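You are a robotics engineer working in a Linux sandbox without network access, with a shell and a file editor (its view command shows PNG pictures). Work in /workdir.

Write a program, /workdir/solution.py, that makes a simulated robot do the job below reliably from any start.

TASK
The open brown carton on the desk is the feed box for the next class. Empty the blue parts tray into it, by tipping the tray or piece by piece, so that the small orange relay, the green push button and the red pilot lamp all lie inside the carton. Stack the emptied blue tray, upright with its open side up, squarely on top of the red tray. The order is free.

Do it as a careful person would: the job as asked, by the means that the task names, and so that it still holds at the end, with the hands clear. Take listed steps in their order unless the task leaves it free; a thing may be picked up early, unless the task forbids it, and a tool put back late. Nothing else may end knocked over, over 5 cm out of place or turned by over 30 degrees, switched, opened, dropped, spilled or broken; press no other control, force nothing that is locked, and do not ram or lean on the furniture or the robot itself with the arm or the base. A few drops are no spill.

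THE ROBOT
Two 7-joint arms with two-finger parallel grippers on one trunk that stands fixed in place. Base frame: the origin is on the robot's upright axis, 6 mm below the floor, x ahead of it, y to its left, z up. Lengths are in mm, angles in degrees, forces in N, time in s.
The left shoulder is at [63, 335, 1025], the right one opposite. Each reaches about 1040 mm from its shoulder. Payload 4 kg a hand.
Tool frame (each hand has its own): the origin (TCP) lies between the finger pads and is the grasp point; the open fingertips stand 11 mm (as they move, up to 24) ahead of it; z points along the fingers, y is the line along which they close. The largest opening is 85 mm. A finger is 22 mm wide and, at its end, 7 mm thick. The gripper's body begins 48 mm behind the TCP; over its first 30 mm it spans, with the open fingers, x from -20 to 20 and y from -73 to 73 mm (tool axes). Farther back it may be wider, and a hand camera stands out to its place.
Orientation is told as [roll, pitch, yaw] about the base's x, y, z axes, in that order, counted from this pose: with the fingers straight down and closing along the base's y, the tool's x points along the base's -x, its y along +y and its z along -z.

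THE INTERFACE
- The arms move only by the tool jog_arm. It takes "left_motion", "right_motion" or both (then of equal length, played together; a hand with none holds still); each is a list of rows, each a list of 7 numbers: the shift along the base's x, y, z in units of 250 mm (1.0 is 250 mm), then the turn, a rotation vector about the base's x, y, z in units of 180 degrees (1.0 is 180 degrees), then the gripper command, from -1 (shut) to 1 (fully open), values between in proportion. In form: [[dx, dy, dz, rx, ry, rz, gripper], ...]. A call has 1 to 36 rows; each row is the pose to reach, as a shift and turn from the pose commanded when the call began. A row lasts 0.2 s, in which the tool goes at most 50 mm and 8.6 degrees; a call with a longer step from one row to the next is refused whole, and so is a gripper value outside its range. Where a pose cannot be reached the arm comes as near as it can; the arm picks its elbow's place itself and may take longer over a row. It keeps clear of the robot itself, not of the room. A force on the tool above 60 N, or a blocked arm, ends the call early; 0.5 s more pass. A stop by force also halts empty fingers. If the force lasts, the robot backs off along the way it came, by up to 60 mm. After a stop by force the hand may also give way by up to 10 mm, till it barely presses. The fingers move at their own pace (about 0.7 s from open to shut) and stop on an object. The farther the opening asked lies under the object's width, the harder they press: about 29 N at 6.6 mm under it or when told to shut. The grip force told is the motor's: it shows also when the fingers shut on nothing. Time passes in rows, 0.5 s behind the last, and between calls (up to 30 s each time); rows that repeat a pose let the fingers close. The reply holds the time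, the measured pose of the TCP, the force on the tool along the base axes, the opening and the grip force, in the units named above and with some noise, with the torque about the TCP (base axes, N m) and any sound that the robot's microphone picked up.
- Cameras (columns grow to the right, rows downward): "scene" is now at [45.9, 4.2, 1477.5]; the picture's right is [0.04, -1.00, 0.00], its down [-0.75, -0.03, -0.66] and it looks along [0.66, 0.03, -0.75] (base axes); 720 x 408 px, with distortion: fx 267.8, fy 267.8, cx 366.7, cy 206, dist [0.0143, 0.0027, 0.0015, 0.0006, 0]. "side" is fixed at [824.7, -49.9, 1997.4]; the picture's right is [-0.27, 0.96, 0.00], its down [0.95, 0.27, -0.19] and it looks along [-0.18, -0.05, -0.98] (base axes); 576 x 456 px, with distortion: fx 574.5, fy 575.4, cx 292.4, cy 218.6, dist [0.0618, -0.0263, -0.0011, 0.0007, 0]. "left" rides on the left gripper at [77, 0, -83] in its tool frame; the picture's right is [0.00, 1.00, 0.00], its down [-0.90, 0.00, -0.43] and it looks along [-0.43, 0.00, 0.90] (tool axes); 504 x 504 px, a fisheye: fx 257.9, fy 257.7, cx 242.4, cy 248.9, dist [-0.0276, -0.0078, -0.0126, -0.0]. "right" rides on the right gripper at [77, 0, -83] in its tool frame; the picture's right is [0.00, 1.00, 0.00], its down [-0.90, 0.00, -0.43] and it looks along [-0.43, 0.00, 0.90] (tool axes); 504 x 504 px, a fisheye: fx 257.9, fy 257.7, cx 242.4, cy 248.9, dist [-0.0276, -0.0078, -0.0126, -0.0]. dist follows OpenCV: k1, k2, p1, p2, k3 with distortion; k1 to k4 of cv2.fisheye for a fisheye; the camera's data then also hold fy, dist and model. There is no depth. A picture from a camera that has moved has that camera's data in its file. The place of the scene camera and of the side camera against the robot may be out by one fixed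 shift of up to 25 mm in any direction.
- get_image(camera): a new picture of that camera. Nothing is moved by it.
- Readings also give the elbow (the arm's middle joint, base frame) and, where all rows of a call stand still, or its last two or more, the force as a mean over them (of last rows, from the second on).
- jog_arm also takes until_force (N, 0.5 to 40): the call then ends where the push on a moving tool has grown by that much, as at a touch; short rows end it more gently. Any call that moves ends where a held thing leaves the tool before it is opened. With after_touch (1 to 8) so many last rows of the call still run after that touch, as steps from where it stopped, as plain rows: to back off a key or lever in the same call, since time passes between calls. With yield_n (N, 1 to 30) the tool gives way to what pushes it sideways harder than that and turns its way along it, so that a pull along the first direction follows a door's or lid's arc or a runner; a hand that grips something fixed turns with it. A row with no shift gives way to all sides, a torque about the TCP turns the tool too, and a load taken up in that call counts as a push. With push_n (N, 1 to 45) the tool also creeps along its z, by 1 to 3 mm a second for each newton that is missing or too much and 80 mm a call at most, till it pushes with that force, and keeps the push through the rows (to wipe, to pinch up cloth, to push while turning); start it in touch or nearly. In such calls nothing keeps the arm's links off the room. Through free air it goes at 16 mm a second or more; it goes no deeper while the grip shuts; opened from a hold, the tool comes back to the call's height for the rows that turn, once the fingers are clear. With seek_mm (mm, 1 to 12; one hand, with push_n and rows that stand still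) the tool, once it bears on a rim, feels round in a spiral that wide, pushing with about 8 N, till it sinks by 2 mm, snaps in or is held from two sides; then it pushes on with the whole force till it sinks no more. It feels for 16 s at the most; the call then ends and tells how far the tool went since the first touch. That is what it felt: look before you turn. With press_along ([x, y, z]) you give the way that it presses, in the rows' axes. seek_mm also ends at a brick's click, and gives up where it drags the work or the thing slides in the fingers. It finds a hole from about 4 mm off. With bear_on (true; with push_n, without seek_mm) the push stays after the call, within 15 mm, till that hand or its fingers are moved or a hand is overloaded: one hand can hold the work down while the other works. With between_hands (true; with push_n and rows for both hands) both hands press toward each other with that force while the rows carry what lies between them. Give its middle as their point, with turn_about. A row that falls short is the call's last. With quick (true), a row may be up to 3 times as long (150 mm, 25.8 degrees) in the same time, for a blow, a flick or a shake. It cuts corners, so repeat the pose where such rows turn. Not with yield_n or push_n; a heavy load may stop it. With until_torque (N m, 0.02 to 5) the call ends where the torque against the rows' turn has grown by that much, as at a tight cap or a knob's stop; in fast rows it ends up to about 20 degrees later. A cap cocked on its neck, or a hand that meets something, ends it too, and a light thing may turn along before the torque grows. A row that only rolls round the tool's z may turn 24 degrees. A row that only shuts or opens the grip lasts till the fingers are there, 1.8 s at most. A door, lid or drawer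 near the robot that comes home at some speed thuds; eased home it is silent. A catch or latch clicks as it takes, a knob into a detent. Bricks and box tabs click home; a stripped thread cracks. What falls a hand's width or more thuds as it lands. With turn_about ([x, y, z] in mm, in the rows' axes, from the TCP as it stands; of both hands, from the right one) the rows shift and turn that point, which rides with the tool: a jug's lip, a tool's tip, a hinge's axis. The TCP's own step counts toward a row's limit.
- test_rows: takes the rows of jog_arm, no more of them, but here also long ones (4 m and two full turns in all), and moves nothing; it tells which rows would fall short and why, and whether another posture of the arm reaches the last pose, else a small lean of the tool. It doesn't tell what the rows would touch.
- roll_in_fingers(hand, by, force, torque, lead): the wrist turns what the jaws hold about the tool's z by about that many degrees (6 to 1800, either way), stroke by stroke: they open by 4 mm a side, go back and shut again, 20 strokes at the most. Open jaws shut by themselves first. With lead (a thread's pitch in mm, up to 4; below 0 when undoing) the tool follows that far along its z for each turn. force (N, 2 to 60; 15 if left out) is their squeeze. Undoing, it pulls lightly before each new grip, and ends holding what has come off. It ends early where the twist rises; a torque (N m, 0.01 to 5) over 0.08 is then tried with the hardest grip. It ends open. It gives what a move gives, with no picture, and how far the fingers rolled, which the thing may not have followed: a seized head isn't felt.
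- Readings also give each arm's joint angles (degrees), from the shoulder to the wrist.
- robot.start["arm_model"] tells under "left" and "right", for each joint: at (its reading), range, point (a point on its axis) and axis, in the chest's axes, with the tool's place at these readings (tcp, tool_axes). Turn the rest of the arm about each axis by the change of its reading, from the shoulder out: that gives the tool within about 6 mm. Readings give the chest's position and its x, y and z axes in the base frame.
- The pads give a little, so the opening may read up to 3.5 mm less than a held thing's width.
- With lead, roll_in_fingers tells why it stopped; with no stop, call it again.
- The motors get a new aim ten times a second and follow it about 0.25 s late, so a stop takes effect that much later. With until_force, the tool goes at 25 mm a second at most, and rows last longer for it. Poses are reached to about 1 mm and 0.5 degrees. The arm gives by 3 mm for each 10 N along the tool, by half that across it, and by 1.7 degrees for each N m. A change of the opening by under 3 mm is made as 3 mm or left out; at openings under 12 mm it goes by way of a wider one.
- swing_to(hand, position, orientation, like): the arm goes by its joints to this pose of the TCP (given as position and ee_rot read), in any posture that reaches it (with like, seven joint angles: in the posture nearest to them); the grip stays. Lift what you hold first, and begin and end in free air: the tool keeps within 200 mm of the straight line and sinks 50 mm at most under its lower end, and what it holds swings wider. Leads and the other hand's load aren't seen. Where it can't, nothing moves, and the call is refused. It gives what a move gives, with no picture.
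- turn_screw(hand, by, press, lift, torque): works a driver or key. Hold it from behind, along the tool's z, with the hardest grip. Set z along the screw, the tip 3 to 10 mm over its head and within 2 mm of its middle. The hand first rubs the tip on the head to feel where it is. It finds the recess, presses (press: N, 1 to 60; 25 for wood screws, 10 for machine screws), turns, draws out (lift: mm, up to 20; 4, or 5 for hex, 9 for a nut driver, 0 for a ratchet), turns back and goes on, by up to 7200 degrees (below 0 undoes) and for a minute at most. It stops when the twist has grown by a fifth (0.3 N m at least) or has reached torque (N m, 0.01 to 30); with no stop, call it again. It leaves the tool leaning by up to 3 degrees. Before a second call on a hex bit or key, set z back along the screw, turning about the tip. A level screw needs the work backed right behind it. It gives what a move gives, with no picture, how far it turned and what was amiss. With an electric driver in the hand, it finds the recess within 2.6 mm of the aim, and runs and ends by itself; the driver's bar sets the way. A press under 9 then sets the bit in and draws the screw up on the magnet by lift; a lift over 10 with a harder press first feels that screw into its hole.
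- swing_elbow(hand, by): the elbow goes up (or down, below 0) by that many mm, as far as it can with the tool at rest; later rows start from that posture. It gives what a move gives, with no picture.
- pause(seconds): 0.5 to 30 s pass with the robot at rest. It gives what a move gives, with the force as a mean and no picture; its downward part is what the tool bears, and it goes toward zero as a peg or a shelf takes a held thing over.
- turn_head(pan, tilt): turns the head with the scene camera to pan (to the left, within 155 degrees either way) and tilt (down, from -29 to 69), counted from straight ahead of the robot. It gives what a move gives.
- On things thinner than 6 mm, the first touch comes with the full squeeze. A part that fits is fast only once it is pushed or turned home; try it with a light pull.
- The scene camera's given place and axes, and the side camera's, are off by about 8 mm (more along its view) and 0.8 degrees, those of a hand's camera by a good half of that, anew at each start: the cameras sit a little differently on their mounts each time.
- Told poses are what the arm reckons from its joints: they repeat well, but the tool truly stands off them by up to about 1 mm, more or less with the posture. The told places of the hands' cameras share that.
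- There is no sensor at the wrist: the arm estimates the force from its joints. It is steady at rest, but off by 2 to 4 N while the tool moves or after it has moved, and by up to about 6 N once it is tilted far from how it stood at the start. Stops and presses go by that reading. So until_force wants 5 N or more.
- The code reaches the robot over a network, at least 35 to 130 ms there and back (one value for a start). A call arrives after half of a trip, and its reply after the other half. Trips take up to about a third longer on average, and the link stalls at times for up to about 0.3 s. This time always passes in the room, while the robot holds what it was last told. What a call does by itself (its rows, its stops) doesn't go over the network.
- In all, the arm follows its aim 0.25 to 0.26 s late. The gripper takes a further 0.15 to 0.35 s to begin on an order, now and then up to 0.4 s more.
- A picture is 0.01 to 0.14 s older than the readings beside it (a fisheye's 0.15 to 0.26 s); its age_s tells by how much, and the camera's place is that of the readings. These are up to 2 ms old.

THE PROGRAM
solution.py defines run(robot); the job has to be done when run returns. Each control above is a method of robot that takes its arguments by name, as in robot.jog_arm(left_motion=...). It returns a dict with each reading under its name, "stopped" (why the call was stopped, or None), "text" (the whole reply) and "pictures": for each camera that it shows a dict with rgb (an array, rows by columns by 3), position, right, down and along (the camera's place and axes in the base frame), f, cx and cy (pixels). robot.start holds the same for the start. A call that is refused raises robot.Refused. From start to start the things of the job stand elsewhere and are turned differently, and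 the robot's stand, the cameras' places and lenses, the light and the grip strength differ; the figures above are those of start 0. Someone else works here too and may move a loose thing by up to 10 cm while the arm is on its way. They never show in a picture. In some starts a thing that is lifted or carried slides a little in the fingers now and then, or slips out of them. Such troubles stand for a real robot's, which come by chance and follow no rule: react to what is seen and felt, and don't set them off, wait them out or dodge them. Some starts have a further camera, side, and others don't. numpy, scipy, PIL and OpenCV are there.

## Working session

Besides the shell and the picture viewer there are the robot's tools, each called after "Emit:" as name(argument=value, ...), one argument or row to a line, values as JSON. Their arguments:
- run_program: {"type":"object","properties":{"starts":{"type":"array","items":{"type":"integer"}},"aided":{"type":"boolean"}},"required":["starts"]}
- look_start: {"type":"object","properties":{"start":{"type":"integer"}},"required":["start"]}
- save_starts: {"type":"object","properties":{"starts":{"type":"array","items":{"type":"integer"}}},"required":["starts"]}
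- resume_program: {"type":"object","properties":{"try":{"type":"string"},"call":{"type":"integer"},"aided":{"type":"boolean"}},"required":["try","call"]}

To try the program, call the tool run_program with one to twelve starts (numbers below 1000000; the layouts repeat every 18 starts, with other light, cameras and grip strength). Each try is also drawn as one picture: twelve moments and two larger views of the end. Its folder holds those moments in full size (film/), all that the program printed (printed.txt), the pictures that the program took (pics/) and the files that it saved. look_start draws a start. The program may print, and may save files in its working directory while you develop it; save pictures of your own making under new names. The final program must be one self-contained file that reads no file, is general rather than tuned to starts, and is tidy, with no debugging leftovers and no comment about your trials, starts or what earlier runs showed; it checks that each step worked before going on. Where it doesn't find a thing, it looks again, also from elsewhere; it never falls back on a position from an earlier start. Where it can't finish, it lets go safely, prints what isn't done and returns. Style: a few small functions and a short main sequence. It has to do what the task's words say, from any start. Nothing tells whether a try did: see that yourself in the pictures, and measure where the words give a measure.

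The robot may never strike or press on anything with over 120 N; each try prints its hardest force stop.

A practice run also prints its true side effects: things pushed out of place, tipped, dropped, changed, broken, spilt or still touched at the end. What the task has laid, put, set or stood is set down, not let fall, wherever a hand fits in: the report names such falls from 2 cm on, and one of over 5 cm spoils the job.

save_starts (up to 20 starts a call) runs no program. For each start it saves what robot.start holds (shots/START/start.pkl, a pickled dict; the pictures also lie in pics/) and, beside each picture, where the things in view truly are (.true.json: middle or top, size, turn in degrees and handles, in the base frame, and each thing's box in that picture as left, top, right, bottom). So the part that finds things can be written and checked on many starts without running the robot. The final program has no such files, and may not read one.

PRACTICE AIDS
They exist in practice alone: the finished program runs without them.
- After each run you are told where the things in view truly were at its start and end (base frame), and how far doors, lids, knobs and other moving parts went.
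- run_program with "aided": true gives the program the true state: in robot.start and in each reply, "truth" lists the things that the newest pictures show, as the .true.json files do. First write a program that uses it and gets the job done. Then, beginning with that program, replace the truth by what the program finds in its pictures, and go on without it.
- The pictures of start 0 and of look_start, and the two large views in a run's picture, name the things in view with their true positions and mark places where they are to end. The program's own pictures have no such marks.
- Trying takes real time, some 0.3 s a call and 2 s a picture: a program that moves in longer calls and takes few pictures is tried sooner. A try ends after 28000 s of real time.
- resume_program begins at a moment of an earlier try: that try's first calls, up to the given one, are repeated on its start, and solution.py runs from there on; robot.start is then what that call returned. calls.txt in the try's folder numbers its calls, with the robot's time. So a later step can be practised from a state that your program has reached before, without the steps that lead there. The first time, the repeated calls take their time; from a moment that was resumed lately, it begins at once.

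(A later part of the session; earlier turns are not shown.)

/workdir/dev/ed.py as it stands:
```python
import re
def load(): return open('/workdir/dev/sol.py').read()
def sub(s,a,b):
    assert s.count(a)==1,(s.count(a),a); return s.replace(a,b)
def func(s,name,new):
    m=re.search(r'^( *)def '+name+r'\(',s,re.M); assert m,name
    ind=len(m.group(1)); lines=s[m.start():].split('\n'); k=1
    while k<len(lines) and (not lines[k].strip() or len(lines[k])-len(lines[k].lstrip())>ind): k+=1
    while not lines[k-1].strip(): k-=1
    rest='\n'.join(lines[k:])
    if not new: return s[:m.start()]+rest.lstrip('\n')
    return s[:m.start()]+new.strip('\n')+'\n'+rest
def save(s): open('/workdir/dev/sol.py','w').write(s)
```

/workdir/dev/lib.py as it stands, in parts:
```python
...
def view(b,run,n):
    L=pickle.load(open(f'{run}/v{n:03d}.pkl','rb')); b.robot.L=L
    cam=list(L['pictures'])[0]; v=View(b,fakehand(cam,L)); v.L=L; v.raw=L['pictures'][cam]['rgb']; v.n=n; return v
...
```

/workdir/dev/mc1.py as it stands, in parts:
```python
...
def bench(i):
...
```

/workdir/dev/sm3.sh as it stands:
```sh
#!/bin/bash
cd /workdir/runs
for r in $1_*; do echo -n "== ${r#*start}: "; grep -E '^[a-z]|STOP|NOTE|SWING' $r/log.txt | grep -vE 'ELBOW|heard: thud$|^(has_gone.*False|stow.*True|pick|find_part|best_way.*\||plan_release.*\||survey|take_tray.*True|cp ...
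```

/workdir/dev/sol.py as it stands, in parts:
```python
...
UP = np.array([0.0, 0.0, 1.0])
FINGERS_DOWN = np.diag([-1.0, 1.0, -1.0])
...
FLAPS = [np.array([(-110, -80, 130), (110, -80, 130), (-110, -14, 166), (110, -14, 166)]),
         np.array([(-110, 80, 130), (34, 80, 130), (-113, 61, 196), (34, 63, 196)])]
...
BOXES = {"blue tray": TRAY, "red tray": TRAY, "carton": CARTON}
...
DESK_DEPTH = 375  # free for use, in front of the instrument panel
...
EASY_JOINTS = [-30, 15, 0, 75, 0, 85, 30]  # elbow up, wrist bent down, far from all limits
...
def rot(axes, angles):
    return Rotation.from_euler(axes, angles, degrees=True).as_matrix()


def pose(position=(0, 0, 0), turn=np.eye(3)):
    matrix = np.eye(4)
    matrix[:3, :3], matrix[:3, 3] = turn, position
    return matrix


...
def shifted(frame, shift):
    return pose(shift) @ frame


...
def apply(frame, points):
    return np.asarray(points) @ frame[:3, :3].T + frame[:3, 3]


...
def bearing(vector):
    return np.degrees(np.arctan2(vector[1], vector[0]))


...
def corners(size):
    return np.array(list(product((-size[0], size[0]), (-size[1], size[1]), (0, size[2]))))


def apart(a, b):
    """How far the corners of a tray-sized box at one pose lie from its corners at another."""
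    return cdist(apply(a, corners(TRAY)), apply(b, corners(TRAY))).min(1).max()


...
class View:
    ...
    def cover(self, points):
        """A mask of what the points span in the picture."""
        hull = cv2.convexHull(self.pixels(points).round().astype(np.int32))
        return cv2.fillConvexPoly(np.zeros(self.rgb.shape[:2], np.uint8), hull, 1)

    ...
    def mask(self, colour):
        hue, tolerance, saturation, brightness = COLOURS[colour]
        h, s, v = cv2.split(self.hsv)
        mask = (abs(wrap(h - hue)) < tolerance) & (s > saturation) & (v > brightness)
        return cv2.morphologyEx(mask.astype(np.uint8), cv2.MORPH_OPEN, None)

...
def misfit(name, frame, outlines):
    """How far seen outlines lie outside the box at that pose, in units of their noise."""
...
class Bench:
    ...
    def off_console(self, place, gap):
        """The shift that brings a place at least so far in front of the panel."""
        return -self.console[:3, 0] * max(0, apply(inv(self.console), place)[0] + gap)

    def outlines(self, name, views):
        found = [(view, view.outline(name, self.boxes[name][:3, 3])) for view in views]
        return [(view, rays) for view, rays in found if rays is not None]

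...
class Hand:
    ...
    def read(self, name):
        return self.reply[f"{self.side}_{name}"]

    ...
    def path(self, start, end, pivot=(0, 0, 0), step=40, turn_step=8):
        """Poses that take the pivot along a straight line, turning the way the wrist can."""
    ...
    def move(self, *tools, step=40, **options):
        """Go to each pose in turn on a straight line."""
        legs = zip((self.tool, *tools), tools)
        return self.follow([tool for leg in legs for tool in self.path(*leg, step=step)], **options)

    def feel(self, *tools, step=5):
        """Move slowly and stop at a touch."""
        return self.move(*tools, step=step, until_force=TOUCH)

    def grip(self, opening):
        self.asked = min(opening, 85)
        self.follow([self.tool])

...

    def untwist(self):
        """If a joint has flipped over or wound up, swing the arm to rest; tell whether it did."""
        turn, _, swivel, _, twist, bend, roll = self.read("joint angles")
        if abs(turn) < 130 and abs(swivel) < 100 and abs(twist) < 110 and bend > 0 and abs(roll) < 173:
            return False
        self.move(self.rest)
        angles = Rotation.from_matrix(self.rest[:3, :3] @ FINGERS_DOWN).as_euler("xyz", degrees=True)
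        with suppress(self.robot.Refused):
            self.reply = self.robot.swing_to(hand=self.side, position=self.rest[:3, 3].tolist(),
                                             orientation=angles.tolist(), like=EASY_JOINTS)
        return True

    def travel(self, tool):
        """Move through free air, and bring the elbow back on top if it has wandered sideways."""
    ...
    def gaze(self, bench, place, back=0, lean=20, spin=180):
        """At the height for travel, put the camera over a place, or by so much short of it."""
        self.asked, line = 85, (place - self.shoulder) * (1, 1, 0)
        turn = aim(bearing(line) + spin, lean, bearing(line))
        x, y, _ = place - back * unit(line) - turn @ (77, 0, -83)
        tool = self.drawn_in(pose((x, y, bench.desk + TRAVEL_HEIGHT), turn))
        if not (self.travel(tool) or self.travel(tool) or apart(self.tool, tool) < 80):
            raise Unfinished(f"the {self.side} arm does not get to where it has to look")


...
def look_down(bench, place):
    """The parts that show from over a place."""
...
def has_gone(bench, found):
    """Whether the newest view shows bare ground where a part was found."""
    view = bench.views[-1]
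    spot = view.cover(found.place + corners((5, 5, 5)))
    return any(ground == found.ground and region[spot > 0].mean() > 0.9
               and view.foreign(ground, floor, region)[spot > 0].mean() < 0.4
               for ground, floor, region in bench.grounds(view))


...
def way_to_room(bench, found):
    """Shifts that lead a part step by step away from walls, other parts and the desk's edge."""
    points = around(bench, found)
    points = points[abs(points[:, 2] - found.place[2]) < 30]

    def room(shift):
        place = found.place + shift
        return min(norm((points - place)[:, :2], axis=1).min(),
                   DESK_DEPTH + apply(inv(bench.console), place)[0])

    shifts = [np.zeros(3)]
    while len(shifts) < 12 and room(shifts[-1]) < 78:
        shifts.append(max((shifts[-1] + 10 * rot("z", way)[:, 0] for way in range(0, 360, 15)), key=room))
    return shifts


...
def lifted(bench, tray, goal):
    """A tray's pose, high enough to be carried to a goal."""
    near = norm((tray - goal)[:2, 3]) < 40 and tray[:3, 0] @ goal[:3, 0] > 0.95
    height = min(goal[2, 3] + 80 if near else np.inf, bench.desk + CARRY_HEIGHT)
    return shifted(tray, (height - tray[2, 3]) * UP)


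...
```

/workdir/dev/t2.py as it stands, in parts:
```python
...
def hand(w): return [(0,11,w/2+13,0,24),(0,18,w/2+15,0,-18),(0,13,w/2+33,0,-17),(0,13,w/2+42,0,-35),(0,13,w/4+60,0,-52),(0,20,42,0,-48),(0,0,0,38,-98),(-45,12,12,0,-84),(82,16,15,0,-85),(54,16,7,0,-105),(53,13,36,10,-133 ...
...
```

```bash
cd /workdir/dev; python - <<'E'
from ed import *
s=load()
s=sub(s,"spot = view.cover(found.place + corners((5, 5, 5)))","spot = view.cover(found.place - 8 * UP + corners((8, 8, 16)))")
s=sub(s,"[spot > 0].mean() < 0.4","[spot > 0].mean() < 0.25")
save(s)
E
awk 'length>100{print FILENAME":"FNR": "length": "$0}' sol.py; python -m pyflakes sol.py 2>&1 | head; python - <<'E'
import re,ast
s=open('/workdir/dev/sol.py').read()
t=ast.parse(s)
names=[n.name for n in ast.walk(t) if isinstance(n,(ast.FunctionDef,ast.ClassDef))]+[x.id for n in t.body if isinstance(n,ast.Assign) for x in n.targets]+[a.asname or a.name for n in t.body if isinstance(n,(ast.Import,ast.ImportFrom)) for a in n.names]
print([n for n in names if len(re.findall(r'\b'+n+r'\b',s))<2])
print(sorted(((n.end_lineno-n.lineno+1,n.name) for n in ast.walk(t) if isinstance(n,ast.FunctionDef)),reverse=True)[:8])
E
```

```text
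sol.py:131: 105:     return [found[:, 0] for found in cv2.findContours(mask, cv2.RETR_EXTERNAL, cv2.CHAIN_APPROX_NONE)[0]]
sol.py:275: 102:             angle = np.min([outside_hull(rays, apply(local, body)) for body in (box, *FLAPS)], axis=0)
sol.py:412: 101:             return np.concatenate([misfit(name, self.boxes[name], outlines[name]) for name in BOXES])
sol.py:454: 113:         top = list(product(np.linspace(-DESK_DEPTH, -15, 9), np.linspace(min(ys) - 200, max(ys) + 220, 30), [0]))
sol.py:456: 101:         return [(name, self.desk + height, region) for name, height, region in found if region.any()]
sol.py:534: 103:         return [apply(self.tool, np.r_[edge * (1, side, 1), edge * (-1, side, 1)]) for side in (1, -1)]
sol.py:612: 103:         if abs(turn) < 130 and abs(swivel) < 100 and abs(twist) < 110 and bend > 0 and abs(roll) < 173:
sol.py:615: 101:         angles = Rotation.from_matrix(self.rest[:3, :3] @ FINGERS_DOWN).as_euler("xyz", degrees=True)
sol.py:633: 103:         if apart(self.tool, self.rest) > 20 and not (self.travel(self.rest) or self.travel(self.rest)):
sol.py:825: 106:         shifts.append(max((shifts[-1] + 10 * rot("z", way)[:, 0] for way in range(0, 360, 15)), key=room))
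sol.py:834: 102:             and hand.feel(shifted(tool, 30 * UP)) and not hand.feel(shifted(tool, -14 * UP), step=2)):
sol.py:856: 101:     """A pose deep in the carton that the hand reaches, beside earlier ones so that no pile forms."""
sol.py:862: 105:     for x, *angles in product((-35, 0, 35, 60), (90, 255, 270, 285), range(8, 57, 8), range(0, 360, 15)):
sol.py:937: 104:             inside = {found.part for found in look_down(bench, apply(bench.boxes["carton"], (*spot, 0)))
sol.py:959: 103:     return pose(place + bench.off_console(place, 250), rot("z", 90 * hand.sign - bearing(grip[:3, 3])))
sol.py:1081: 101:     lift = hand.path(hand.tool, lifted(bench, hand.tool @ hand.load, goal) @ inv(hand.load), step=25)
python3.13: No module named pyflakes
['run']
[(28, 'survey'), (22, 'track'), (21, 'stow'), (20, 'move_part'), (17, 'sightings'), (17, 'set_on_red'), (17, 'search'), (17, 'parts_in')]
```

```bash
cd /workdir/dev; python - <<'E'
from ed import *
s=load()
s=sub(s,'''    return [found[:, 0] for found in cv2.findContours(mask, cv2.RETR_EXTERNAL, cv2.CHAIN_APPROX_NONE)[0]]''',
'''    found, _ = cv2.findContours(mask, cv2.RETR_EXTERNAL, cv2.CHAIN_APPROX_NONE)
    return [contour[:, 0] for contour in found]''')
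s=sub(s,"for body in (box, *FLAPS)], axis=0)","for body in (box, *FLAPS)], 0)")
s=sub(s,'''            return np.concatenate([misfit(name, self.boxes[name], outlines[name]) for name in BOXES])''',
'''            return np.hstack([misfit(name, self.boxes[name], outlines[name]) for name in BOXES])''')
s=sub(s,'''        top = list(product(np.linspace(-DESK_DEPTH, -15, 9), np.linspace(min(ys) - 200, max(ys) + 220, 30), [0]))
''','''        top = list(product(np.linspace(-DESK_DEPTH, -15, 9),
                           np.linspace(min(ys) - 200, max(ys) + 220, 30), [0]))
''')
s=sub(s,"return [(name, self.desk + height, region) for name, height, region in found if region.any()]","return [(name, self.desk + height, mask) for name, height, mask in found if mask.any()]")
s=sub(s,'''        return [apply(self.tool, np.r_[edge * (1, side, 1), edge * (-1, side, 1)]) for side in (1, -1)]''',
'''        finger = np.r_[edge, edge * (-1, 1, 1)]
        return [apply(self.tool, finger * (1, side, 1)) for side in (1, -1)]''')
s=func(s,'untwist','''
    def untwist(self):
        """If a joint has flipped over or wound up, swing the arm to rest; tell whether it did."""
        joints = np.array(self.read("joint angles"))
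        if (abs(joints[::2]) < (130, 100, 110, 173)).all() and joints[5] > 0:
            return False
        self.move(self.rest)
        turn = Rotation.from_matrix(self.rest[:3, :3] @ FINGERS_DOWN).as_euler("xyz", degrees=True)
        with suppress(self.robot.Refused):
            self.reply = self.robot.swing_to(hand=self.side, position=self.rest[:3, 3].tolist(),
                                             orientation=turn.tolist(), like=EASY_JOINTS)
        return True
''')
s=sub(s,'''        if apart(self.tool, self.rest) > 20 and not (self.travel(self.rest) or self.travel(self.rest)):''',
'''        if apart(self.tool, self.rest) > 20 and not any(self.travel(self.rest) for _ in range(2)):''')
s=sub(s,'''        if not (self.travel(tool) or self.travel(tool) or apart(self.tool, tool) < 80):''',
'''        if not any(self.travel(tool) for _ in range(2)) and apart(self.tool, tool) > 80:''')
s=sub(s,'''    shifts = [np.zeros(3)]
''','''    shifts, steps = [np.zeros(3)], [10 * rot("z", way)[:, 0] for way in range(0, 360, 15)]
''')
s=sub(s,'''        shifts.append(max((shifts[-1] + 10 * rot("z", way)[:, 0] for way in range(0, 360, 15)), key=room))''',
'''        shifts.append(max(shifts[-1] + steps, key=room))''')
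s=sub(s,'''            and hand.feel(shifted(tool, 30 * UP)) and not hand.feel(shifted(tool, -14 * UP), step=2)):''',
'''            and hand.feel(shifted(tool, 30 * UP))
            and not hand.feel(shifted(tool, -14 * UP), step=2)):''')
s=sub(s,'''"""A pose deep in the carton that the hand reaches, beside earlier ones so that no pile forms."""''','''"""A pose deep in the carton and within reach, beside earlier ones so that no pile forms."""''')
s=sub(s,'''    for x, *angles in product((-35, 0, 35, 60), (90, 255, 270, 285), range(8, 57, 8), range(0, 360, 15)):''',
'''    turns = product((90, 255, 270, 285), range(8, 57, 8), range(0, 360, 15))
    for x, angles in product((-35, 0, 35, 60), turns):''')
s=sub(s,'''            inside = {found.part for found in look_down(bench, apply(bench.boxes["carton"], (*spot, 0)))
                      if found.ground == "carton"}''','''            shown = look_down(bench, apply(bench.boxes["carton"], (*spot, 0)))
            inside = {found.part for found in shown if found.ground == "carton"}''')
s=sub(s,'''    return pose(place + bench.off_console(place, 250), rot("z", 90 * hand.sign - bearing(grip[:3, 3])))''',
'''    turn = rot("z", 90 * hand.sign - bearing(grip[:3, 3]))
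    return pose(place + bench.off_console(place, 250), turn)''')
s=sub(s,'''    lift = hand.path(hand.tool, lifted(bench, hand.tool @ hand.load, goal) @ inv(hand.load), step=25)
''','''    high = lifted(bench, hand.tool @ hand.load, goal) @ inv(hand.load)
    lift = hand.path(hand.tool, high, step=25)
''')
save(s)
E
awk 'length>100{print FNR": "length}' sol.py; python -c "import sol"; cat sol.py tail.py > ../solution.py
```

```text
(no output)
```

Emit:
run_program(
  starts=[1020,1021,1022,1023,1024,1025,50003,61207,77777,314159,482913,900001],
)

```text
start 1020: the program ran to its end; ended at 292 s after 151 calls; force stops 0; side effects: none; picture: runs/023_start1020/film.png
truly, at the start (base frame, mm): relay middle [680.0, 24.0, 825.0], turned -5.0 degrees; open carton middle [641.0, -194.0, 908.0], turned 12.0 degrees; spare button middle [688.0, 112.0, 835.0], turned -5.0 degrees; pilot lamp middle [694.0, 182.0, 838.0], turned -5.0 degrees; parts tray middle [688.0, 112.0, 845.0], turned 85.0 degrees; parts tray middle [597.0, -480.0, 845.0], turned 39.0 degrees
truly, at the end (base frame, mm): relay middle [627.0, -166.0, 825.0], turned -132.0 degrees; open carton middle [640.0, -194.0, 908.0], turned 12.0 degrees; spare button middle [704.0, -183.0, 835.0], turned -98.0 degrees; pilot lamp middle [618.0, -233.0, 828.0], turned -169.0 degrees; parts tray middle [597.0, -481.0, 915.0], turned 38.0 degrees; parts tray middle [597.0, -480.0, 845.0], turned 39.0 degrees; second clamp meter jaw trigger middle [685.0, 369.0, 827.0], turned to -0.0 degrees (shut 0.0, open 28.0); clamp meter second range knob middle [738.0, 389.0, 855.0], turned to 0.0 degrees (shut 0.0, open 150.0); second delay timer power switch middle [881.0, -651.0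, 1223.0], turned to -7.0 degrees (shut -7.0, open 7.0); second delay timer delay knob middle [886.0, -552.0, 1275.0], turned to 0.0 degrees (shut 0.0, open 140.0); second milliammeter input switch middle [898.0, -469.0, 1246.0], turned to -7.0 degrees (shut -7.0, open 7.0); second power console direct voltage knob middle [858.0, -436.0, 930.0], turned to 0.0 degrees (shut 0.0, open 240.0); clamp meter middle [736.0, 389.0, 827.0], turned 85.0 degrees
truly, parts that move: second clamp meter jaw trigger turns from 0 (shut) to 28 (open) degrees: -0 at the start, -0 to -0 on the way, -0 at the end; clamp meter second range knob turns from 0 (shut) to 150 (open) degrees: 0 at the start, 0 to 0 on the way, 0 at the end; second delay timer delay knob turns from 0 (shut) to 140 (open) degrees: 0 at the start, 0 to 0 on the way, 0 at the end; second power console direct voltage knob turns from 0 (shut) to 240 (open) degrees: 0 at the start, 0 to 0 on the way, 0 at the end; second delay timer power switch turns from -7 (shut) to 7 (open) degrees: -7 at the start, -7 to -7 on the way, -7 at the end; second milliammeter input switch turns from -7 (shut) to 7 (open) degrees: -7 at the start, -7 to -7 on the way, -7 at the end; second power console voltage knob turns from 0 (shut) to 228 (open) degrees: -0 at the start, -0 to -0 on the way, -0 at the end; second logic module gate knob turns from 0 (shut) to 100 (open) degrees: -0 at the start, -0 to -0 on the way, -0 at the end
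Done: the three parts are in the carton and the blue tray is stacked on the red one

start 1021: the program ran to its end; ended at 297 s after 152 calls; force stops 0; side effects: none; picture: runs/023_start1021/film.png
truly, at the start (base frame, mm): relay middle [756.0, 99.0, 831.0], turned 5.0 degrees; open carton middle [734.0, -132.0, 915.0], turned 2.0 degrees; spare button middle [749.0, 186.0, 842.0], turned 5.0 degrees; pilot lamp middle [743.0, 256.0, 844.0], turned 5.0 degrees; parts tray middle [749.0, 186.0, 852.0], turned 95.0 degrees; parts tray middle [777.0, -432.0, 852.0], turned 81.0 degrees
truly, at the end (base frame, mm): relay middle [823.0, -137.0, 834.0], turned 111.0 degrees; open carton middle [734.0, -132.0, 915.0], turned 2.0 degrees; spare button middle [714.0, -138.0, 842.0], turned 172.0 degrees; pilot lamp middle [718.0, -177.0, 834.0], turned 77.0 degrees; parts tray middle [776.0, -432.0, 922.0], turned 81.0 degrees; parts tray middle [777.0, -432.0, 852.0], turned 81.0 degrees; second clamp meter jaw trigger middle [699.0, 439.0, 834.0], turned to -0.0 degrees (shut 0.0, open 28.0); clamp meter second range knob middle [749.0, 468.0, 861.0], turned to 0.0 degrees (shut 0.0, open 150.0); clamp meter middle [747.0, 467.0, 834.0], turned 95.0 degrees
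truly, parts that move: second clamp meter jaw trigger turns from 0 (shut) to 28 (open) degrees: -0 at the start, -0 to -0 on the way, -0 at the end; clamp meter second range knob turns from 0 (shut) to 150 (open) degrees: 0 at the start, 0 to 0 on the way, 0 at the end; second power console voltage knob turns from 0 (shut) to 228 (open) degrees: -0 at the start, -0 to -0 on the way, -0 at the end; second logic module gate knob turns from 0 (shut) to 100 (open) degrees: -0 at the start, -0 to -0 on the way, -0 at the end; second logic module second input switch turns from -7 (shut) to 7 (open) degrees: -7 at the start, -7 to -7 on the way, -7 at the end; second logic module first input switch turns from -7 (shut) to 7 (open) degrees: -7 at the start, -7 to -7 on the way, -7 at the end; second desk left drawer slides from 0 (shut) to 320 (open) mm: 0 at the start, 0 to 0 on the way, 0 at the end; second resistance box hundreds knob turns from 0 (shut) to 270 (open) degrees: 270 at the start, 270 to 270 on the way, 270 at the end
Done: the three parts are in the carton and the blue tray is stacked on the red one

start 1022: the program ran to its end; ended at 298 s after 152 calls; force stops 0; side effects: none; picture: runs/023_start1022/film.png
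truly, at the start (base frame, mm): relay middle [701.0, 33.0, 829.0], turned -3.0 degrees; open carton middle [638.0, -198.0, 912.0], turned 84.0 degrees; spare button middle [706.0, 121.0, 839.0], turned -3.0 degrees; pilot lamp middle [710.0, 191.0, 842.0], turned -3.0 degrees; parts tray middle [706.0, 121.0, 849.0], turned 87.0 degrees; parts tray middle [639.0, -462.0, 849.0], turned -180.0 degrees
truly, at the end (base frame, mm): relay middle [635.0, -266.0, 832.0], turned -25.0 degrees; open carton middle [638.0, -198.0, 912.0], turned 84.0 degrees; spare button middle [643.0, -216.0, 839.0], turned -33.0 degrees; pilot lamp middle [681.0, -113.0, 832.0], turned -58.0 degrees; parts tray middle [639.0, -462.0, 919.0], turned 0.0 degrees; parts tray middle [639.0, -462.0, 849.0], turned -180.0 degrees; second clamp meter jaw trigger middle [694.0, 378.0, 831.0], turned to -0.0 degrees (shut 0.0, open 28.0); clamp meter second range knob middle [747.0, 399.0, 859.0], turned to 0.0 degrees (shut 0.0, open 150.0); clamp meter middle [745.0, 399.0, 831.0], turned 87.0 degrees
truly, parts that move: second clamp meter jaw trigger turns from 0 (shut) to 28 (open) degrees: -0 at the start, -0 to -0 on the way, -0 at the end; clamp meter second range knob turns from 0 (shut) to 150 (open) degrees: 0 at the start, 0 to 0 on the way, 0 at the end; second power console voltage knob turns from 0 (shut) to 228 (open) degrees: -0 at the start, -0 to -0 on the way, -0 at the end; second logic module gate knob turns from 0 (shut) to 100 (open) degrees: -0 at the start, -0 to -0 on the way, -0 at the end; second logic module second input switch turns from -7 (shut) to 7 (open) degrees: -7 at the start, -7 to -7 on the way, -7 at the end; second logic module first input switch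 turns from -7 (shut) to 7 (open) degrees: -7 at the start, -7 to -7 on the way, -7 at the end; second resistance box hundreds knob turns from 0 (shut) to 270 (open) degrees: 270 at the start, 270 to 270 on the way, 270 at the end; second desk left drawer slides from 0 (shut) to 320 (open) mm: 0 at the start, 0 to 0 on the way, 0 at the end
Done: the three parts are in the carton and the blue tray is stacked on the red one

start 1023: the program ran to its end; ended at 289 s after 152 calls; force stops 0; side effects: none; picture: runs/023_start1023/film.png
truly, at the start (base frame, mm): relay middle [681.0, 103.0, 820.0], turned 1.0 degrees; open carton middle [661.0, -138.0, 903.0], turned -3.0 degrees; spare button middle [679.0, 191.0, 830.0], turned 1.0 degrees; pilot lamp middle [678.0, 261.0, 832.0], turned 1.0 degrees; parts tray middle [679.0, 191.0, 840.0], turned 91.0 degrees; parts tray middle [662.0, -431.0, 840.0], turned 118.0 degrees
truly, at the end (base frame, mm): relay middle [629.0, -141.0, 820.0], turned 155.0 degrees; open carton middle [661.0, -138.0, 903.0], turned -3.0 degrees; spare button middle [724.0, -98.0, 830.0], turned 167.0 degrees; pilot lamp middle [678.0, -114.0, 832.0], turned -164.0 degrees; parts tray middle [662.0, -430.0, 910.0], turned 118.0 degrees; parts tray middle [662.0, -431.0, 840.0], turned 118.0 degrees; clamp meter second range knob middle [698.0, 472.0, 849.0], turned to 0.0 degrees (shut 0.0, open 150.0); second clamp meter jaw trigger middle [647.0, 447.0, 822.0], turned to -0.0 degrees (shut 0.0, open 28.0); clamp meter middle [696.0, 472.0, 822.0], turned 91.0 degrees
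truly, parts that move: clamp meter second range knob turns from 0 (shut) to 150 (open) degrees: 0 at the start, 0 to 0 on the way, 0 at the end; second clamp meter jaw trigger turns from 0 (shut) to 28 (open) degrees: -0 at the start, -0 to -0 on the way, -0 at the end; second power console voltage knob turns from 0 (shut) to 228 (open) degrees: -0 at the start, -0 to -0 on the way, -0 at the end; second logic module gate knob turns from 0 (shut) to 100 (open) degrees: -0 at the start, -0 to -0 on the way, -0 at the end; second logic module second input switch turns from -7 (shut) to 7 (open) degrees: -7 at the start, -7 to -7 on the way, -7 at the end; second logic module first input switch turns from -7 (shut) to 7 (open) degrees: -7 at the start, -7 to -7 on the way, -7 at the end; second resistance box hundreds knob turns from 0 (shut) to 270 (open) degrees: 270 at the start, 270 to 270 on the way, 270 at the end; second desk left drawer slides from 0 (shut) to 320 (open) mm: 0 at the start, 0 to 0 on the way, 0 at the end
Done: the three parts are in the carton and the blue tray is stacked on the red one

start 1024: the program ran to its end; ended at 308 s after 171 calls; force stops 0; side effects: none; picture: runs/023_start1024/film.png
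truly, at the start (base frame, mm): relay middle [766.0, 176.0, 816.0], turned -5.0 degrees; open carton middle [721.0, -85.0, 899.0], turned -21.0 degrees; spare button middle [773.0, 263.0, 826.0], turned -5.0 degrees; pilot lamp middle [778.0, 333.0, 829.0], turned -5.0 degrees; parts tray middle [773.0, 263.0, 836.0], turned 85.0 degrees; parts tray middle [703.0, -365.0, 836.0], turned 73.0 degrees
truly, at the end (base frame, mm): relay middle [705.0, -62.0, 816.0], turned 166.0 degrees; open carton middle [721.0, -85.0, 899.0], turned -21.0 degrees; spare button middle [752.0, -61.0, 826.0], turned 74.0 degrees; pilot lamp middle [801.0, -92.0, 819.0], turned -130.0 degrees; parts tray middle [702.0, -361.0, 906.0], turned 73.0 degrees; parts tray middle [703.0, -365.0, 836.0], turned 73.0 degrees; second clamp meter jaw trigger middle [765.0, 520.0, 818.0], turned to -0.0 degrees (shut 0.0, open 28.0); clamp meter second range knob middle [819.0, 541.0, 846.0], turned to 0.0 degrees (shut 0.0, open 150.0)
truly, parts that move: second clamp meter jaw trigger turns from 0 (shut) to 28 (open) degrees: -0 at the start, -0 to -0 on the way, -0 at the end; clamp meter second range knob turns from 0 (shut) to 150 (open) degrees: 0 at the start, 0 to 0 on the way, 0 at the end; second power console voltage knob turns from 0 (shut) to 228 (open) degrees: -0 at the start, -0 to -0 on the way, -0 at the end; second logic module first input switch turns from -7 (shut) to 7 (open) degrees: -7 at the start, -7 to -7 on the way, -7 at the end; second logic module second input switch turns from -7 (shut) to 7 (open) degrees: -7 at the start, -7 to -7 on the way, -7 at the end; second power console start button slides from 0 (shut) to 3 (open) mm: -0 at the start, -0 to -0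 on the way, -0 at the end; second logic module gate knob turns from 0 (shut) to 100 (open) degrees: -0 at the start, -0 to -0 on the way, -0 at the end; second signal generator power switch turns from -7 (shut) to 7 (open) degrees: -7 at the start, -7 to -7 on the way, -7 at the end
Done: the three parts are in the carton and the blue tray is stacked on the red one

start 1025: the program ran to its end; ended at 339 s after 185 calls; force stops 0; side effects: none; picture: runs/023_start1025/film.png
truly, at the start (base frame, mm): relay middle [765.0, 229.0, 826.0], turned 0.0 degrees; open carton middle [701.0, -86.0, 909.0], turned 105.0 degrees; spare button middle [764.0, 317.0, 836.0], turned 0.0 degrees; pilot lamp middle [763.0, 387.0, 838.0], turned 0.0 degrees; parts tray middle [764.0, 317.0, 846.0], turned 90.0 degrees; parts tray middle [791.0, -341.0, 846.0], turned 168.0 degrees
truly, at the end (base frame, mm): relay middle [710.0, -52.0, 826.0], turned -26.0 degrees; open carton middle [701.0, -86.0, 909.0], turned 105.0 degrees; spare button middle [697.0, -149.0, 836.0], turned -83.0 degrees; pilot lamp middle [638.0, -86.0, 829.0], turned -164.0 degrees; parts tray middle [792.0, -342.0, 916.0], turned -11.0 degrees; parts tray middle [791.0, -341.0, 846.0], turned 168.0 degrees; second clamp meter jaw trigger middle [734.0, 572.0, 828.0], turned to -0.0 degrees (shut 0.0, open 28.0); clamp meter second range knob middle [786.0, 597.0, 855.0], turned to 0.0 degrees (shut 0.0, open 150.0); clamp meter middle [784.0, 597.0, 828.0], turned 90.0 degrees
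truly, parts that move: second clamp meter jaw trigger turns from 0 (shut) to 28 (open) degrees: -0 at the start, -0 to -0 on the way, -0 at the end; clamp meter second range knob turns from 0 (shut) to 150 (open) degrees: 0 at the start, 0 to 0 on the way, 0 at the end; second power console voltage knob turns from 0 (shut) to 228 (open) degrees: -0 at the start, -0 to -0 on the way, -0 at the end; second logic module second input switch turns from -7 (shut) to 7 (open) degrees: -7 at the start, -7 to -7 on the way, -7 at the end; second logic module first input switch turns from -7 (shut) to 7 (open) degrees: -7 at the start, -7 to -7 on the way, -7 at the end; second desk left drawer slides from 0 (shut) to 320 (open) mm: 0 at the start, 0 to 0 on the way, 0 at the end; second logic module gate knob turns from 0 (shut) to 100 (open) degrees: -0 at the start, -0 to -0 on the way, -0 at the end; second power console start button slides from 0 (shut) to 3 (open) mm: -0 at the start, -0 to -0 on the way, -0 at the end
Done: the three parts are in the carton and the blue tray is stacked on the red one

start 50003: the program ran to its end; ended at 355 s after 182 calls; force stops 0; side effects: none; picture: runs/023_start50003/film.png
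truly, at the start (base frame, mm): relay middle [765.0, 229.0, 815.0], turned 0.0 degrees; open carton middle [701.0, -86.0, 898.0], turned 105.0 degrees; spare button middle [764.0, 316.0, 825.0], turned 0.0 degrees; pilot lamp middle [764.0, 386.0, 828.0], turned 0.0 degrees; parts tray middle [764.0, 316.0, 835.0], turned 90.0 degrees; parts tray middle [791.0, -341.0, 835.0], turned 168.0 degrees
truly, at the end (base frame, mm): relay middle [684.0, -62.0, 815.0], turned 100.0 degrees; open carton middle [701.0, -86.0, 898.0], turned 105.0 degrees; spare button middle [677.0, -148.0, 825.0], turned -98.0 degrees; pilot lamp middle [679.0, -100.0, 828.0], turned -44.0 degrees; parts tray middle [789.0, -338.0, 905.0], turned -11.0 degrees; parts tray middle [791.0, -341.0, 835.0], turned 168.0 degrees; second clamp meter jaw trigger middle [735.0, 572.0, 817.0], turned to -0.0 degrees (shut 0.0, open 28.0); clamp meter second range knob middle [786.0, 597.0, 845.0], turned to 0.0 degrees (shut 0.0, open 150.0)
truly, parts that move: second clamp meter jaw trigger turns from 0 (shut) to 28 (open) degrees: -0 at the start, -0 to -0 on the way, -0 at the end; clamp meter second range knob turns from 0 (shut) to 150 (open) degrees: 0 at the start, 0 to 0 on the way, 0 at the end; second power console voltage knob turns from 0 (shut) to 228 (open) degrees: -0 at the start, -0 to -0 on the way, -0 at the end; second logic module gate knob turns from 0 (shut) to 100 (open) degrees: -0 at the start, -0 to -0 on the way, -0 at the end; second logic module second input switch turns from -7 (shut) to 7 (open) degrees: -7 at the start, -7 to -7 on the way, -7 at the end; second logic module first input switch turns from -7 (shut) to 7 (open) degrees: -7 at the start, -7 to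 -7 on the way, -7 at the end; second desk left drawer slides from 0 (shut) to 320 (open) mm: 0 at the start, 0 to 0 on the way, 0 at the end; second power console start button slides from 0 (shut) to 3 (open) mm: -0 at the start, -0 to -0 on the way, -0 at the end
Done: the three parts are in the carton and the blue tray is stacked on the red one

start 61207: the program ran to its end; ended at 302 s after 152 calls; force stops 0; side effects: none; picture: runs/023_start61207/film.png
truly, at the start (base frame, mm): relay middle [644.0, 224.0, 823.0], turned 4.0 degrees; open carton middle [707.0, -33.0, 907.0], turned 14.0 degrees; spare button middle [638.0, 312.0, 834.0], turned 4.0 degrees; pilot lamp middle [633.0, 382.0, 836.0], turned 4.0 degrees; parts tray middle [638.0, 312.0, 844.0], turned 94.0 degrees; parts tray middle [730.0, -375.0, 844.0], turned 129.0 degrees
truly, at the end (base frame, mm): relay middle [785.0, 31.0, 831.0], turned 118.0 degrees; open carton middle [708.0, -33.0, 907.0], turned 14.0 degrees; spare button middle [680.0, -64.0, 834.0], turned -167.0 degrees; pilot lamp middle [722.0, -85.0, 826.0], turned -109.0 degrees; parts tray middle [729.0, -375.0, 914.0], turned 129.0 degrees; parts tray middle [730.0, -375.0, 844.0], turned 129.0 degrees; clamp meter second range knob middle [642.0, 593.0, 853.0], turned to 0.0 degrees (shut 0.0, open 150.0); second clamp meter jaw trigger middle [593.0, 566.0, 826.0], turned to -0.0 degrees (shut 0.0, open 28.0); clamp meter middle [640.0, 593.0, 826.0], turned 94.0 degrees
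truly, parts that move: clamp meter second range knob turns from 0 (shut) to 150 (open) degrees: 0 at the start, 0 to 0 on the way, 0 at the end; second clamp meter jaw trigger turns from 0 (shut) to 28 (open) degrees: -0 at the start, -0 to -0 on the way, -0 at the end; second power console voltage knob turns from 0 (shut) to 228 (open) degrees: -0 at the start, -0 to -0 on the way, -0 at the end; second desk left drawer slides from 0 (shut) to 320 (open) mm: 0 at the start, 0 to 0 on the way, 0 at the end; second logic module second input switch turns from -7 (shut) to 7 (open) degrees: -7 at the start, -7 to -7 on the way, -7 at the end; second logic module gate knob turns from 0 (shut) to 100 (open) degrees: -0 at the start, -0 to -0 on the way, -0 at the end; second logic module first input switch turns from -7 (shut) to 7 (open) degrees: -7 at the start, -7 to -7 on the way, -7 at the end; second resistance box hundreds knob turns from 0 (shut) to 270 (open) degrees: 270 at the start, 270 to 270 on the way, 270 at the end
Done: the three parts are in the carton and the blue tray is stacked on the red one

start 77777: the program ran to its end; ended at 330 s after 170 calls; force stops 0; side effects: none; picture: runs/023_start77777/film.png
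truly, at the start (base frame, mm): relay middle [765.0, 229.0, 824.0], turned 0.0 degrees; open carton middle [701.0, -86.0, 907.0], turned 105.0 degrees; spare button middle [764.0, 316.0, 834.0], turned 0.0 degrees; pilot lamp middle [764.0, 386.0, 837.0], turned 0.0 degrees; parts tray middle [764.0, 316.0, 844.0], turned 90.0 degrees; parts tray middle [791.0, -341.0, 844.0], turned 168.0 degrees
truly, at the end (base frame, mm): relay middle [695.0, -148.0, 824.0], turned -63.0 degrees; open carton middle [701.0, -86.0, 907.0], turned 105.0 degrees; spare button middle [693.0, -29.0, 834.0], turned -172.0 degrees; pilot lamp middle [678.0, -115.0, 837.0], turned -53.0 degrees; parts tray middle [789.0, -339.0, 914.0], turned -11.0 degrees; parts tray middle [791.0, -341.0, 844.0], turned 168.0 degrees; second clamp meter jaw trigger middle [735.0, 572.0, 826.0], turned to -0.0 degrees (shut 0.0, open 28.0); clamp meter second range knob middle [786.0, 597.0, 854.0], turned to 0.0 degrees (shut 0.0, open 150.0); clamp meter middle [784.0, 597.0, 826.0], turned 90.0 degrees
truly, parts that move: second clamp meter jaw trigger turns from 0 (shut) to 28 (open) degrees: -0 at the start, -0 to -0 on the way, -0 at the end; clamp meter second range knob turns from 0 (shut) to 150 (open) degrees: 0 at the start, 0 to 0 on the way, 0 at the end; second power console voltage knob turns from 0 (shut) to 228 (open) degrees: -0 at the start, -0 to -0 on the way, -0 at the end; second logic module second input switch turns from -7 (shut) to 7 (open) degrees: -7 at the start, -7 to -7 on the way, -7 at the end; second logic module gate knob turns from 0 (shut) to 100 (open) degrees: -0 at the start, -0 to -0 on the way, -0 at the end; second logic module first input switch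 turns from -7 (shut) to 7 (open) degrees: -7 at the start, -7 to -7 on the way, -7 at the end; second signal generator power switch turns from -7 (shut) to 7 (open) degrees: -7 at the start, -7 to -7 on the way, -7 at the end; second power console start button slides from 0 (shut) to 3 (open) mm: -0 at the start, -0 to -0 on the way, -0 at the end
Done: the three parts are in the carton and the blue tray is stacked on the red one

start 314159: the program ran to its end; ended at 328 s after 174 calls; force stops 0; side effects: none; picture: runs/023_start314159/film.png
truly, at the start (base frame, mm): relay middle [768.0, 141.0, 833.0], turned -1.0 degrees; open carton middle [666.0, -37.0, 917.0], turned 96.0 degrees; spare button middle [770.0, 229.0, 844.0], turned -1.0 degrees; pilot lamp middle [772.0, 299.0, 846.0], turned -1.0 degrees; parts tray middle [770.0, 229.0, 854.0], turned 89.0 degrees; parts tray middle [666.0, -426.0, 854.0], turned 72.0 degrees
truly, at the end (base frame, mm): relay middle [706.0, -103.0, 836.0], turned -134.0 degrees; open carton middle [666.0, -37.0, 917.0], turned 96.0 degrees; spare button middle [663.0, -20.0, 844.0], turned -89.0 degrees; pilot lamp middle [610.0, -69.0, 836.0], turned -50.0 degrees; parts tray middle [665.0, -425.0, 924.0], turned 72.0 degrees; parts tray middle [666.0, -426.0, 854.0], turned 72.0 degrees; second clamp meter jaw trigger middle [748.0, 485.0, 836.0], turned to -0.0 degrees (shut 0.0, open 28.0); clamp meter second range knob middle [800.0, 508.0, 863.0], turned to 0.0 degrees (shut 0.0, open 150.0)
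truly, parts that move: second clamp meter jaw trigger turns from 0 (shut) to 28 (open) degrees: -0 at the start, -0 to -0 on the way, -0 at the end; clamp meter second range knob turns from 0 (shut) to 150 (open) degrees: 0 at the start, 0 to 0 on the way, 0 at the end; second power console voltage knob turns from 0 (shut) to 228 (open) degrees: -0 at the start, -0 to -0 on the way, -0 at the end; second logic module gate knob turns from 0 (shut) to 100 (open) degrees: -0 at the start, -0 to -0 on the way, -0 at the end; second logic module second input switch turns from -7 (shut) to 7 (open) degrees: -7 at the start, -7 to -7 on the way, -7 at the end; second logic module first input switch turns from -7 (shut) to 7 (open) degrees: -7 at the start, -7 to -7 on the way, -7 at the end; second signal generator power switch turns from -7 (shut) to 7 (open) degrees: -7 at the start, -7 to -7 on the way, -7 at the end; second power console start button slides from 0 (shut) to 3 (open) mm: -0 at the start, -0 to -0 on the way, -0 at the end
Done: the three parts are in the carton and the blue tray is stacked on the red one

start 482913: the program ran to its end; ended at 316 s after 170 calls; force stops 0; side effects: none; picture: runs/023_start482913/film.png
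truly, at the start (base frame, mm): relay middle [745.0, 195.0, 829.0], turned -4.0 degrees; open carton middle [691.0, -33.0, 912.0], turned -96.0 degrees; spare button middle [751.0, 283.0, 839.0], turned -4.0 degrees; pilot lamp middle [756.0, 353.0, 842.0], turned -4.0 degrees; parts tray middle [751.0, 283.0, 849.0], turned 86.0 degrees; parts tray middle [705.0, -425.0, 849.0], turned -109.0 degrees
truly, at the end (base frame, mm): relay middle [718.0, -92.0, 829.0], turned 83.0 degrees; open carton middle [692.0, -33.0, 912.0], turned -96.0 degrees; spare button middle [751.0, -2.0, 839.0], turned 79.0 degrees; pilot lamp middle [736.0, -40.0, 842.0], turned 106.0 degrees; parts tray middle [708.0, -426.0, 919.0], turned 70.0 degrees; parts tray middle [705.0, -425.0, 849.0], turned -109.0 degrees; second clamp meter jaw trigger middle [740.0, 540.0, 831.0], turned to -0.0 degrees (shut 0.0, open 28.0); clamp meter second range knob middle [793.0, 561.0, 859.0], turned to 0.0 degrees (shut 0.0, open 150.0); clamp meter middle [791.0, 561.0, 831.0], turned 86.0 degrees
truly, parts that move: second clamp meter jaw trigger turns from 0 (shut) to 28 (open) degrees: -0 at the start, -0 to -0 on the way, -0 at the end; clamp meter second range knob turns from 0 (shut) to 150 (open) degrees: 0 at the start, 0 to 0 on the way, 0 at the end; second power console voltage knob turns from 0 (shut) to 228 (open) degrees: -0 at the start, -0 to -0 on the way, -0 at the end; second logic module second input switch turns from -7 (shut) to 7 (open) degrees: -7 at the start, -7 to -7 on the way, -7 at the end; second logic module first input switch turns from -7 (shut) to 7 (open) degrees: -7 at the start, -7 to -7 on the way, -7 at the end; second logic module gate knob turns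 from 0 (shut) to 100 (open) degrees: -0 at the start, -0 to -0 on the way, -0 at the end; second power console start button slides from 0 (shut) to 3 (open) mm: -0 at the start, -0 to -0 on the way, -0 at the end; second signal generator power switch turns from -7 (shut) to 7 (open) degrees: -7 at the start, -7 to -7 on the way, -7 at the end
Done: the three parts are in the carton and the blue tray is stacked on the red one

start 900001: the program ran to its end; ended at 295 s after 155 calls; force stops 0; side effects: none; picture: runs/023_start900001/film.png
truly, at the start (base frame, mm): relay middle [687.0, 116.0, 831.0], turned -6.0 degrees; open carton middle [689.0, -63.0, 914.0], turned -17.0 degrees; spare button middle [697.0, 204.0, 841.0], turned -6.0 degrees; pilot lamp middle [704.0, 273.0, 844.0], turned -6.0 degrees; parts tray middle [697.0, 204.0, 851.0], turned 84.0 degrees; parts tray middle [614.0, -449.0, 851.0], turned 91.0 degrees
truly, at the end (base frame, mm): relay middle [670.0, -44.0, 831.0], turned -36.0 degrees; open carton middle [689.0, -63.0, 914.0], turned -17.0 degrees; spare button middle [725.0, -37.0, 841.0], turned -162.0 degrees; pilot lamp middle [771.0, -62.0, 834.0], turned 79.0 degrees; parts tray middle [615.0, -450.0, 921.0], turned 91.0 degrees; parts tray middle [614.0, -449.0, 851.0], turned 91.0 degrees; second clamp meter jaw trigger middle [697.0, 461.0, 833.0], turned to -0.0 degrees (shut 0.0, open 28.0); clamp meter second range knob middle [751.0, 480.0, 861.0], turned to 0.0 degrees (shut 0.0, open 150.0); clamp meter middle [749.0, 480.0, 833.0], turned 84.0 degrees
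truly, parts that move: second clamp meter jaw trigger turns from 0 (shut) to 28 (open) degrees: -0 at the start, -0 to -0 on the way, -0 at the end; clamp meter second range knob turns from 0 (shut) to 150 (open) degrees: 0 at the start, 0 to 0 on the way, 0 at the end; second power console voltage knob turns from 0 (shut) to 228 (open) degrees: -0 at the start, -0 to -0 on the way, -0 at the end; second logic module gate knob turns from 0 (shut) to 100 (open) degrees: -0 at the start, -0 to -0 on the way, -0 at the end; second logic module second input switch turns from -7 (shut) to 7 (open) degrees: -7 at the start, -7 to -7 on the way, -7 at the end; second logic module first input switch turns from -7 (shut) to 7 (open) degrees: -7 at the start, -7 to -7 on the way, -7 at the end; second desk left drawer slides from 0 (shut) to 320 (open) mm: 0 at the start, 0 to 0 on the way, 0 at the end; second power console start button slides from 0 (shut) to 3 (open) mm: -0 at the start, -0 to -0 on the way, -0 at the end
Done: the three parts are in the carton and the blue tray is stacked on the red one
```

```bash
cd /workdir/dev; ./sm3.sh 023 | cut -c1-900
```

```text
== 1020: set_on_red;
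== 1021: set_on_red;
== 1022: set_on_red;
== 1023: set_on_red;
== 1024: set_on_red;
== 1025:  #3 L SWING [479, 559, 1129] o 85;has_gone;set_on_red;
== 314159: set_on_red;
== 482913: set_on_red;
== 50003: has_gone;set_on_red;
== 61207: set_on_red;
== 77777: set_on_red;
== 900001: set_on_red;
```

```bash
cd /workdir/runs; for f in 0*/log.txt; do case $f in 017*) continue;; esac; grep -H "the held" $f | sed -E 's/\/log.txt: +/ /; s/ q \[.*//; s/\.[0-9]//g' | cut -c1-100; done | awk '{c[$1]++; if(c[$1]<=3) print}'
```

```text
011_start4 #66 t137 L pick/withdraw [726, 269, 1066] o 15
011_start4 #148 t284 R stack_tray/carry_tray [760, 104, 1088] o 0
011_start6 #67 t151 L stow/move [612, 258, 1080] o 0
011_start7 #66 t144 L pick/withdraw [637, 312, 940] o 0
012_start11 #124 t244 L stack_tray/carry_tray [651, 428, 987] o 0
012_start11 #142 t279 R stack_tray/carry_tray [685, 183, 986] o 0
012_start11 #159 t308 L stack_tray/carry_tray [645, 431, 984] o 0
012_start13 #66 t139 L pick/withdraw [668, 183, 1084] o 12
012_start6 #66 t146 L pick/withdraw [610, 328, 1034] o 0
012_start7 #66 t144 L pick/withdraw [637, 312, 989] o 0
012_start7 #133 t245 L pick/withdraw [558, 335, 1048] o 0
012_start7 #171 t297 L pick/grip [608, 256, 870] o 0
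013_start14 #97 t244 L pick/withdraw [705, 121, 948] o 0
013_start14 #139 t326 L pick/withdraw [728, 125, 958] o 0
013_start7 #59 t148 L pick/withdraw [637, 312, 1018] o 0
015_start17 #58 t143 L pick/withdraw [755, 319, 986] o 0
015_start17 #144 t301 L pick/withdraw [732, 367, 949] o 0
015_start17 #248 t501 L pick/withdraw [733, 363, 993] o 7
015_start20 #245 t422 L stack_tray/carry_tray [559, 349, 968] o 0
015_start24 #57 t143 L pick/withdraw [610, 328, 1076] o 0
016_start35 #61 t146 L pick/withdraw [753, 317, 925] o 0
016_start35 #158 t331 L pick/withdraw [751, 365, 943] o 0
016_start35 #174 t358 L pick/withdraw [703, 342, 943] o 0
018_start102 #62 t144 L move_part/stow [633, 53, 1082] o 0
018_start102 #107 t221 L pick/withdraw [642, 92, 1080] o 0
018_start102 #120 t247 L pick/withdraw [688, 90, 970] o 0
018_start105 #61 t145 L pick/withdraw [679, 192, 941] o 0
018_start106 #121 t252 L pass_tray_on/carry [789, 391, 1074] o 0
018_start107 #63 t147 L move_part/stow [686, 112, 1080] o 0
018_start107 #141 t279 L pass_tray_on/carry [675, 318, 987] o 0
018_start110 #61 t142 L pick/withdraw [648, 354, 1056] o 0
018_start110 #101 t220 L pick/withdraw [646, 368, 965] o 0
018_start110 #185 t364 L pass_tray_on/carry [557, 350, 979] o 0
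019_start112 #61 t137 L pick/withdraw [753, 237, 1015] o 0
019_start117 #607 t1102 L pass_tray_on/carry [764, 411, 974] o 0
019_start146 #1252 t2263 L move_part/stow [695, 155, 1073] o 0
021_start117 #122 t234 L pass_tray_on/carry [764, 412, 1020] o 0
021_start146 #126 t247 L pass_tray_on/carry [559, 351, 1032] o 0
022_start1008 #61 t145 L pick/withdraw [713, 207, 1073] o 0
022_start1011 #63 t139 L pick/withdraw [754, 35, 963] o 0
022_start1011 #160 t308 R pass_tray_on/carry [688, 49, 972] o 0
022_start1011 #176 t339 R pass_tray_on/carry [685, 51, 1049] o 0
```

```bash
cd /workdir/dev; cp sol.py sol_v6.py; cp sol.py ../solution.py; grep -nE "open\(|pickle|truth|imwrite|print\(" ../solution.py; grep -n "#" ../solution.py | cut -c1-130
```

```text
1160:    print("Not done: " + "; ".join(undone) if undone else
1174:        print(f"Stopped: {trouble}")
21:# Shapes, each about the middle of its own bottom.
22:TRAY = (130, 90, 70)  # half length, half width, height
27:BEVEL = (0.7, 0.7, 1.3)  # a tray's rounded edges make it look smaller by so much
31:# Hue, its tolerance, least saturation and least brightness.
36:# How far a box is expected to shift and turn between two looks: standing, and in the hand.
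40:DESK_DEPTH = 375  # free for use, in front of the instrument panel
41:CARRY_HEIGHT = 225  # of a carried tray's bottom over the desk
42:TRAVEL_HEIGHT = 265  # of a travelling hand's TCP over the desk
43:WRIST = 309.5  # behind the TCP
44:EASY_JOINTS = [-30, 15, 0, 75, 0, 85, 30]  # elbow up, wrist bent down, far from all limits
45:RESERVE = 12  # of the arm's reach: kept in planning, used up only once a tray is held
46:STAND_OFF = 55  # so far from its goal the hand has a last look
47:MOVED = 12  # a box seen this far from its last place has been moved
49:WALL_OPENING = 26  # of the fingers, to go over a tray's wall
50:TOUCH = 8  # N
51:TRIES = 16  # at each thing
60:# ---------------------------------------------------------------- geometry
128:# ---------------------------------------------------------------- seeing
277:        else:  # a glossy wall seen edge-on mirrors the desk, which leaves the rim as the outline
314:        self.desk = 800.0  # a usual desk's height, until it is measured
315:        self.console = None  # on the foot of the instrument panel, x pointing into it
316:        self.views, self.seen = [], set()  # of the last look
317:        self.missing = list(PARTS)  # not known to be in the carton
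318:        self.spots = []  # in the carton, to which parts have been lowered
380:        # What hides a box only shrinks its outline, but a box that has moved sticks out of it.
479:# ---------------------------------------------------------------- moving
489:    # Middle x, half x, half y, rounding and front z of: fingers, inner links, outer links
490:    # (in three steps), palm, body, connector, camera, its strut, wrist module.
522:        self.load = None  # pose of a held tray in the tool's frame
649:# ---------------------------------------------------------------- survey
699:# ---------------------------------------------------------------- parts
947:# ---------------------------------------------------------------- tray
1154:# ---------------------------------------------------------------- the job
1171:        fetch_strays(bench)  # the tray no longer hides or hems in a lost part
```

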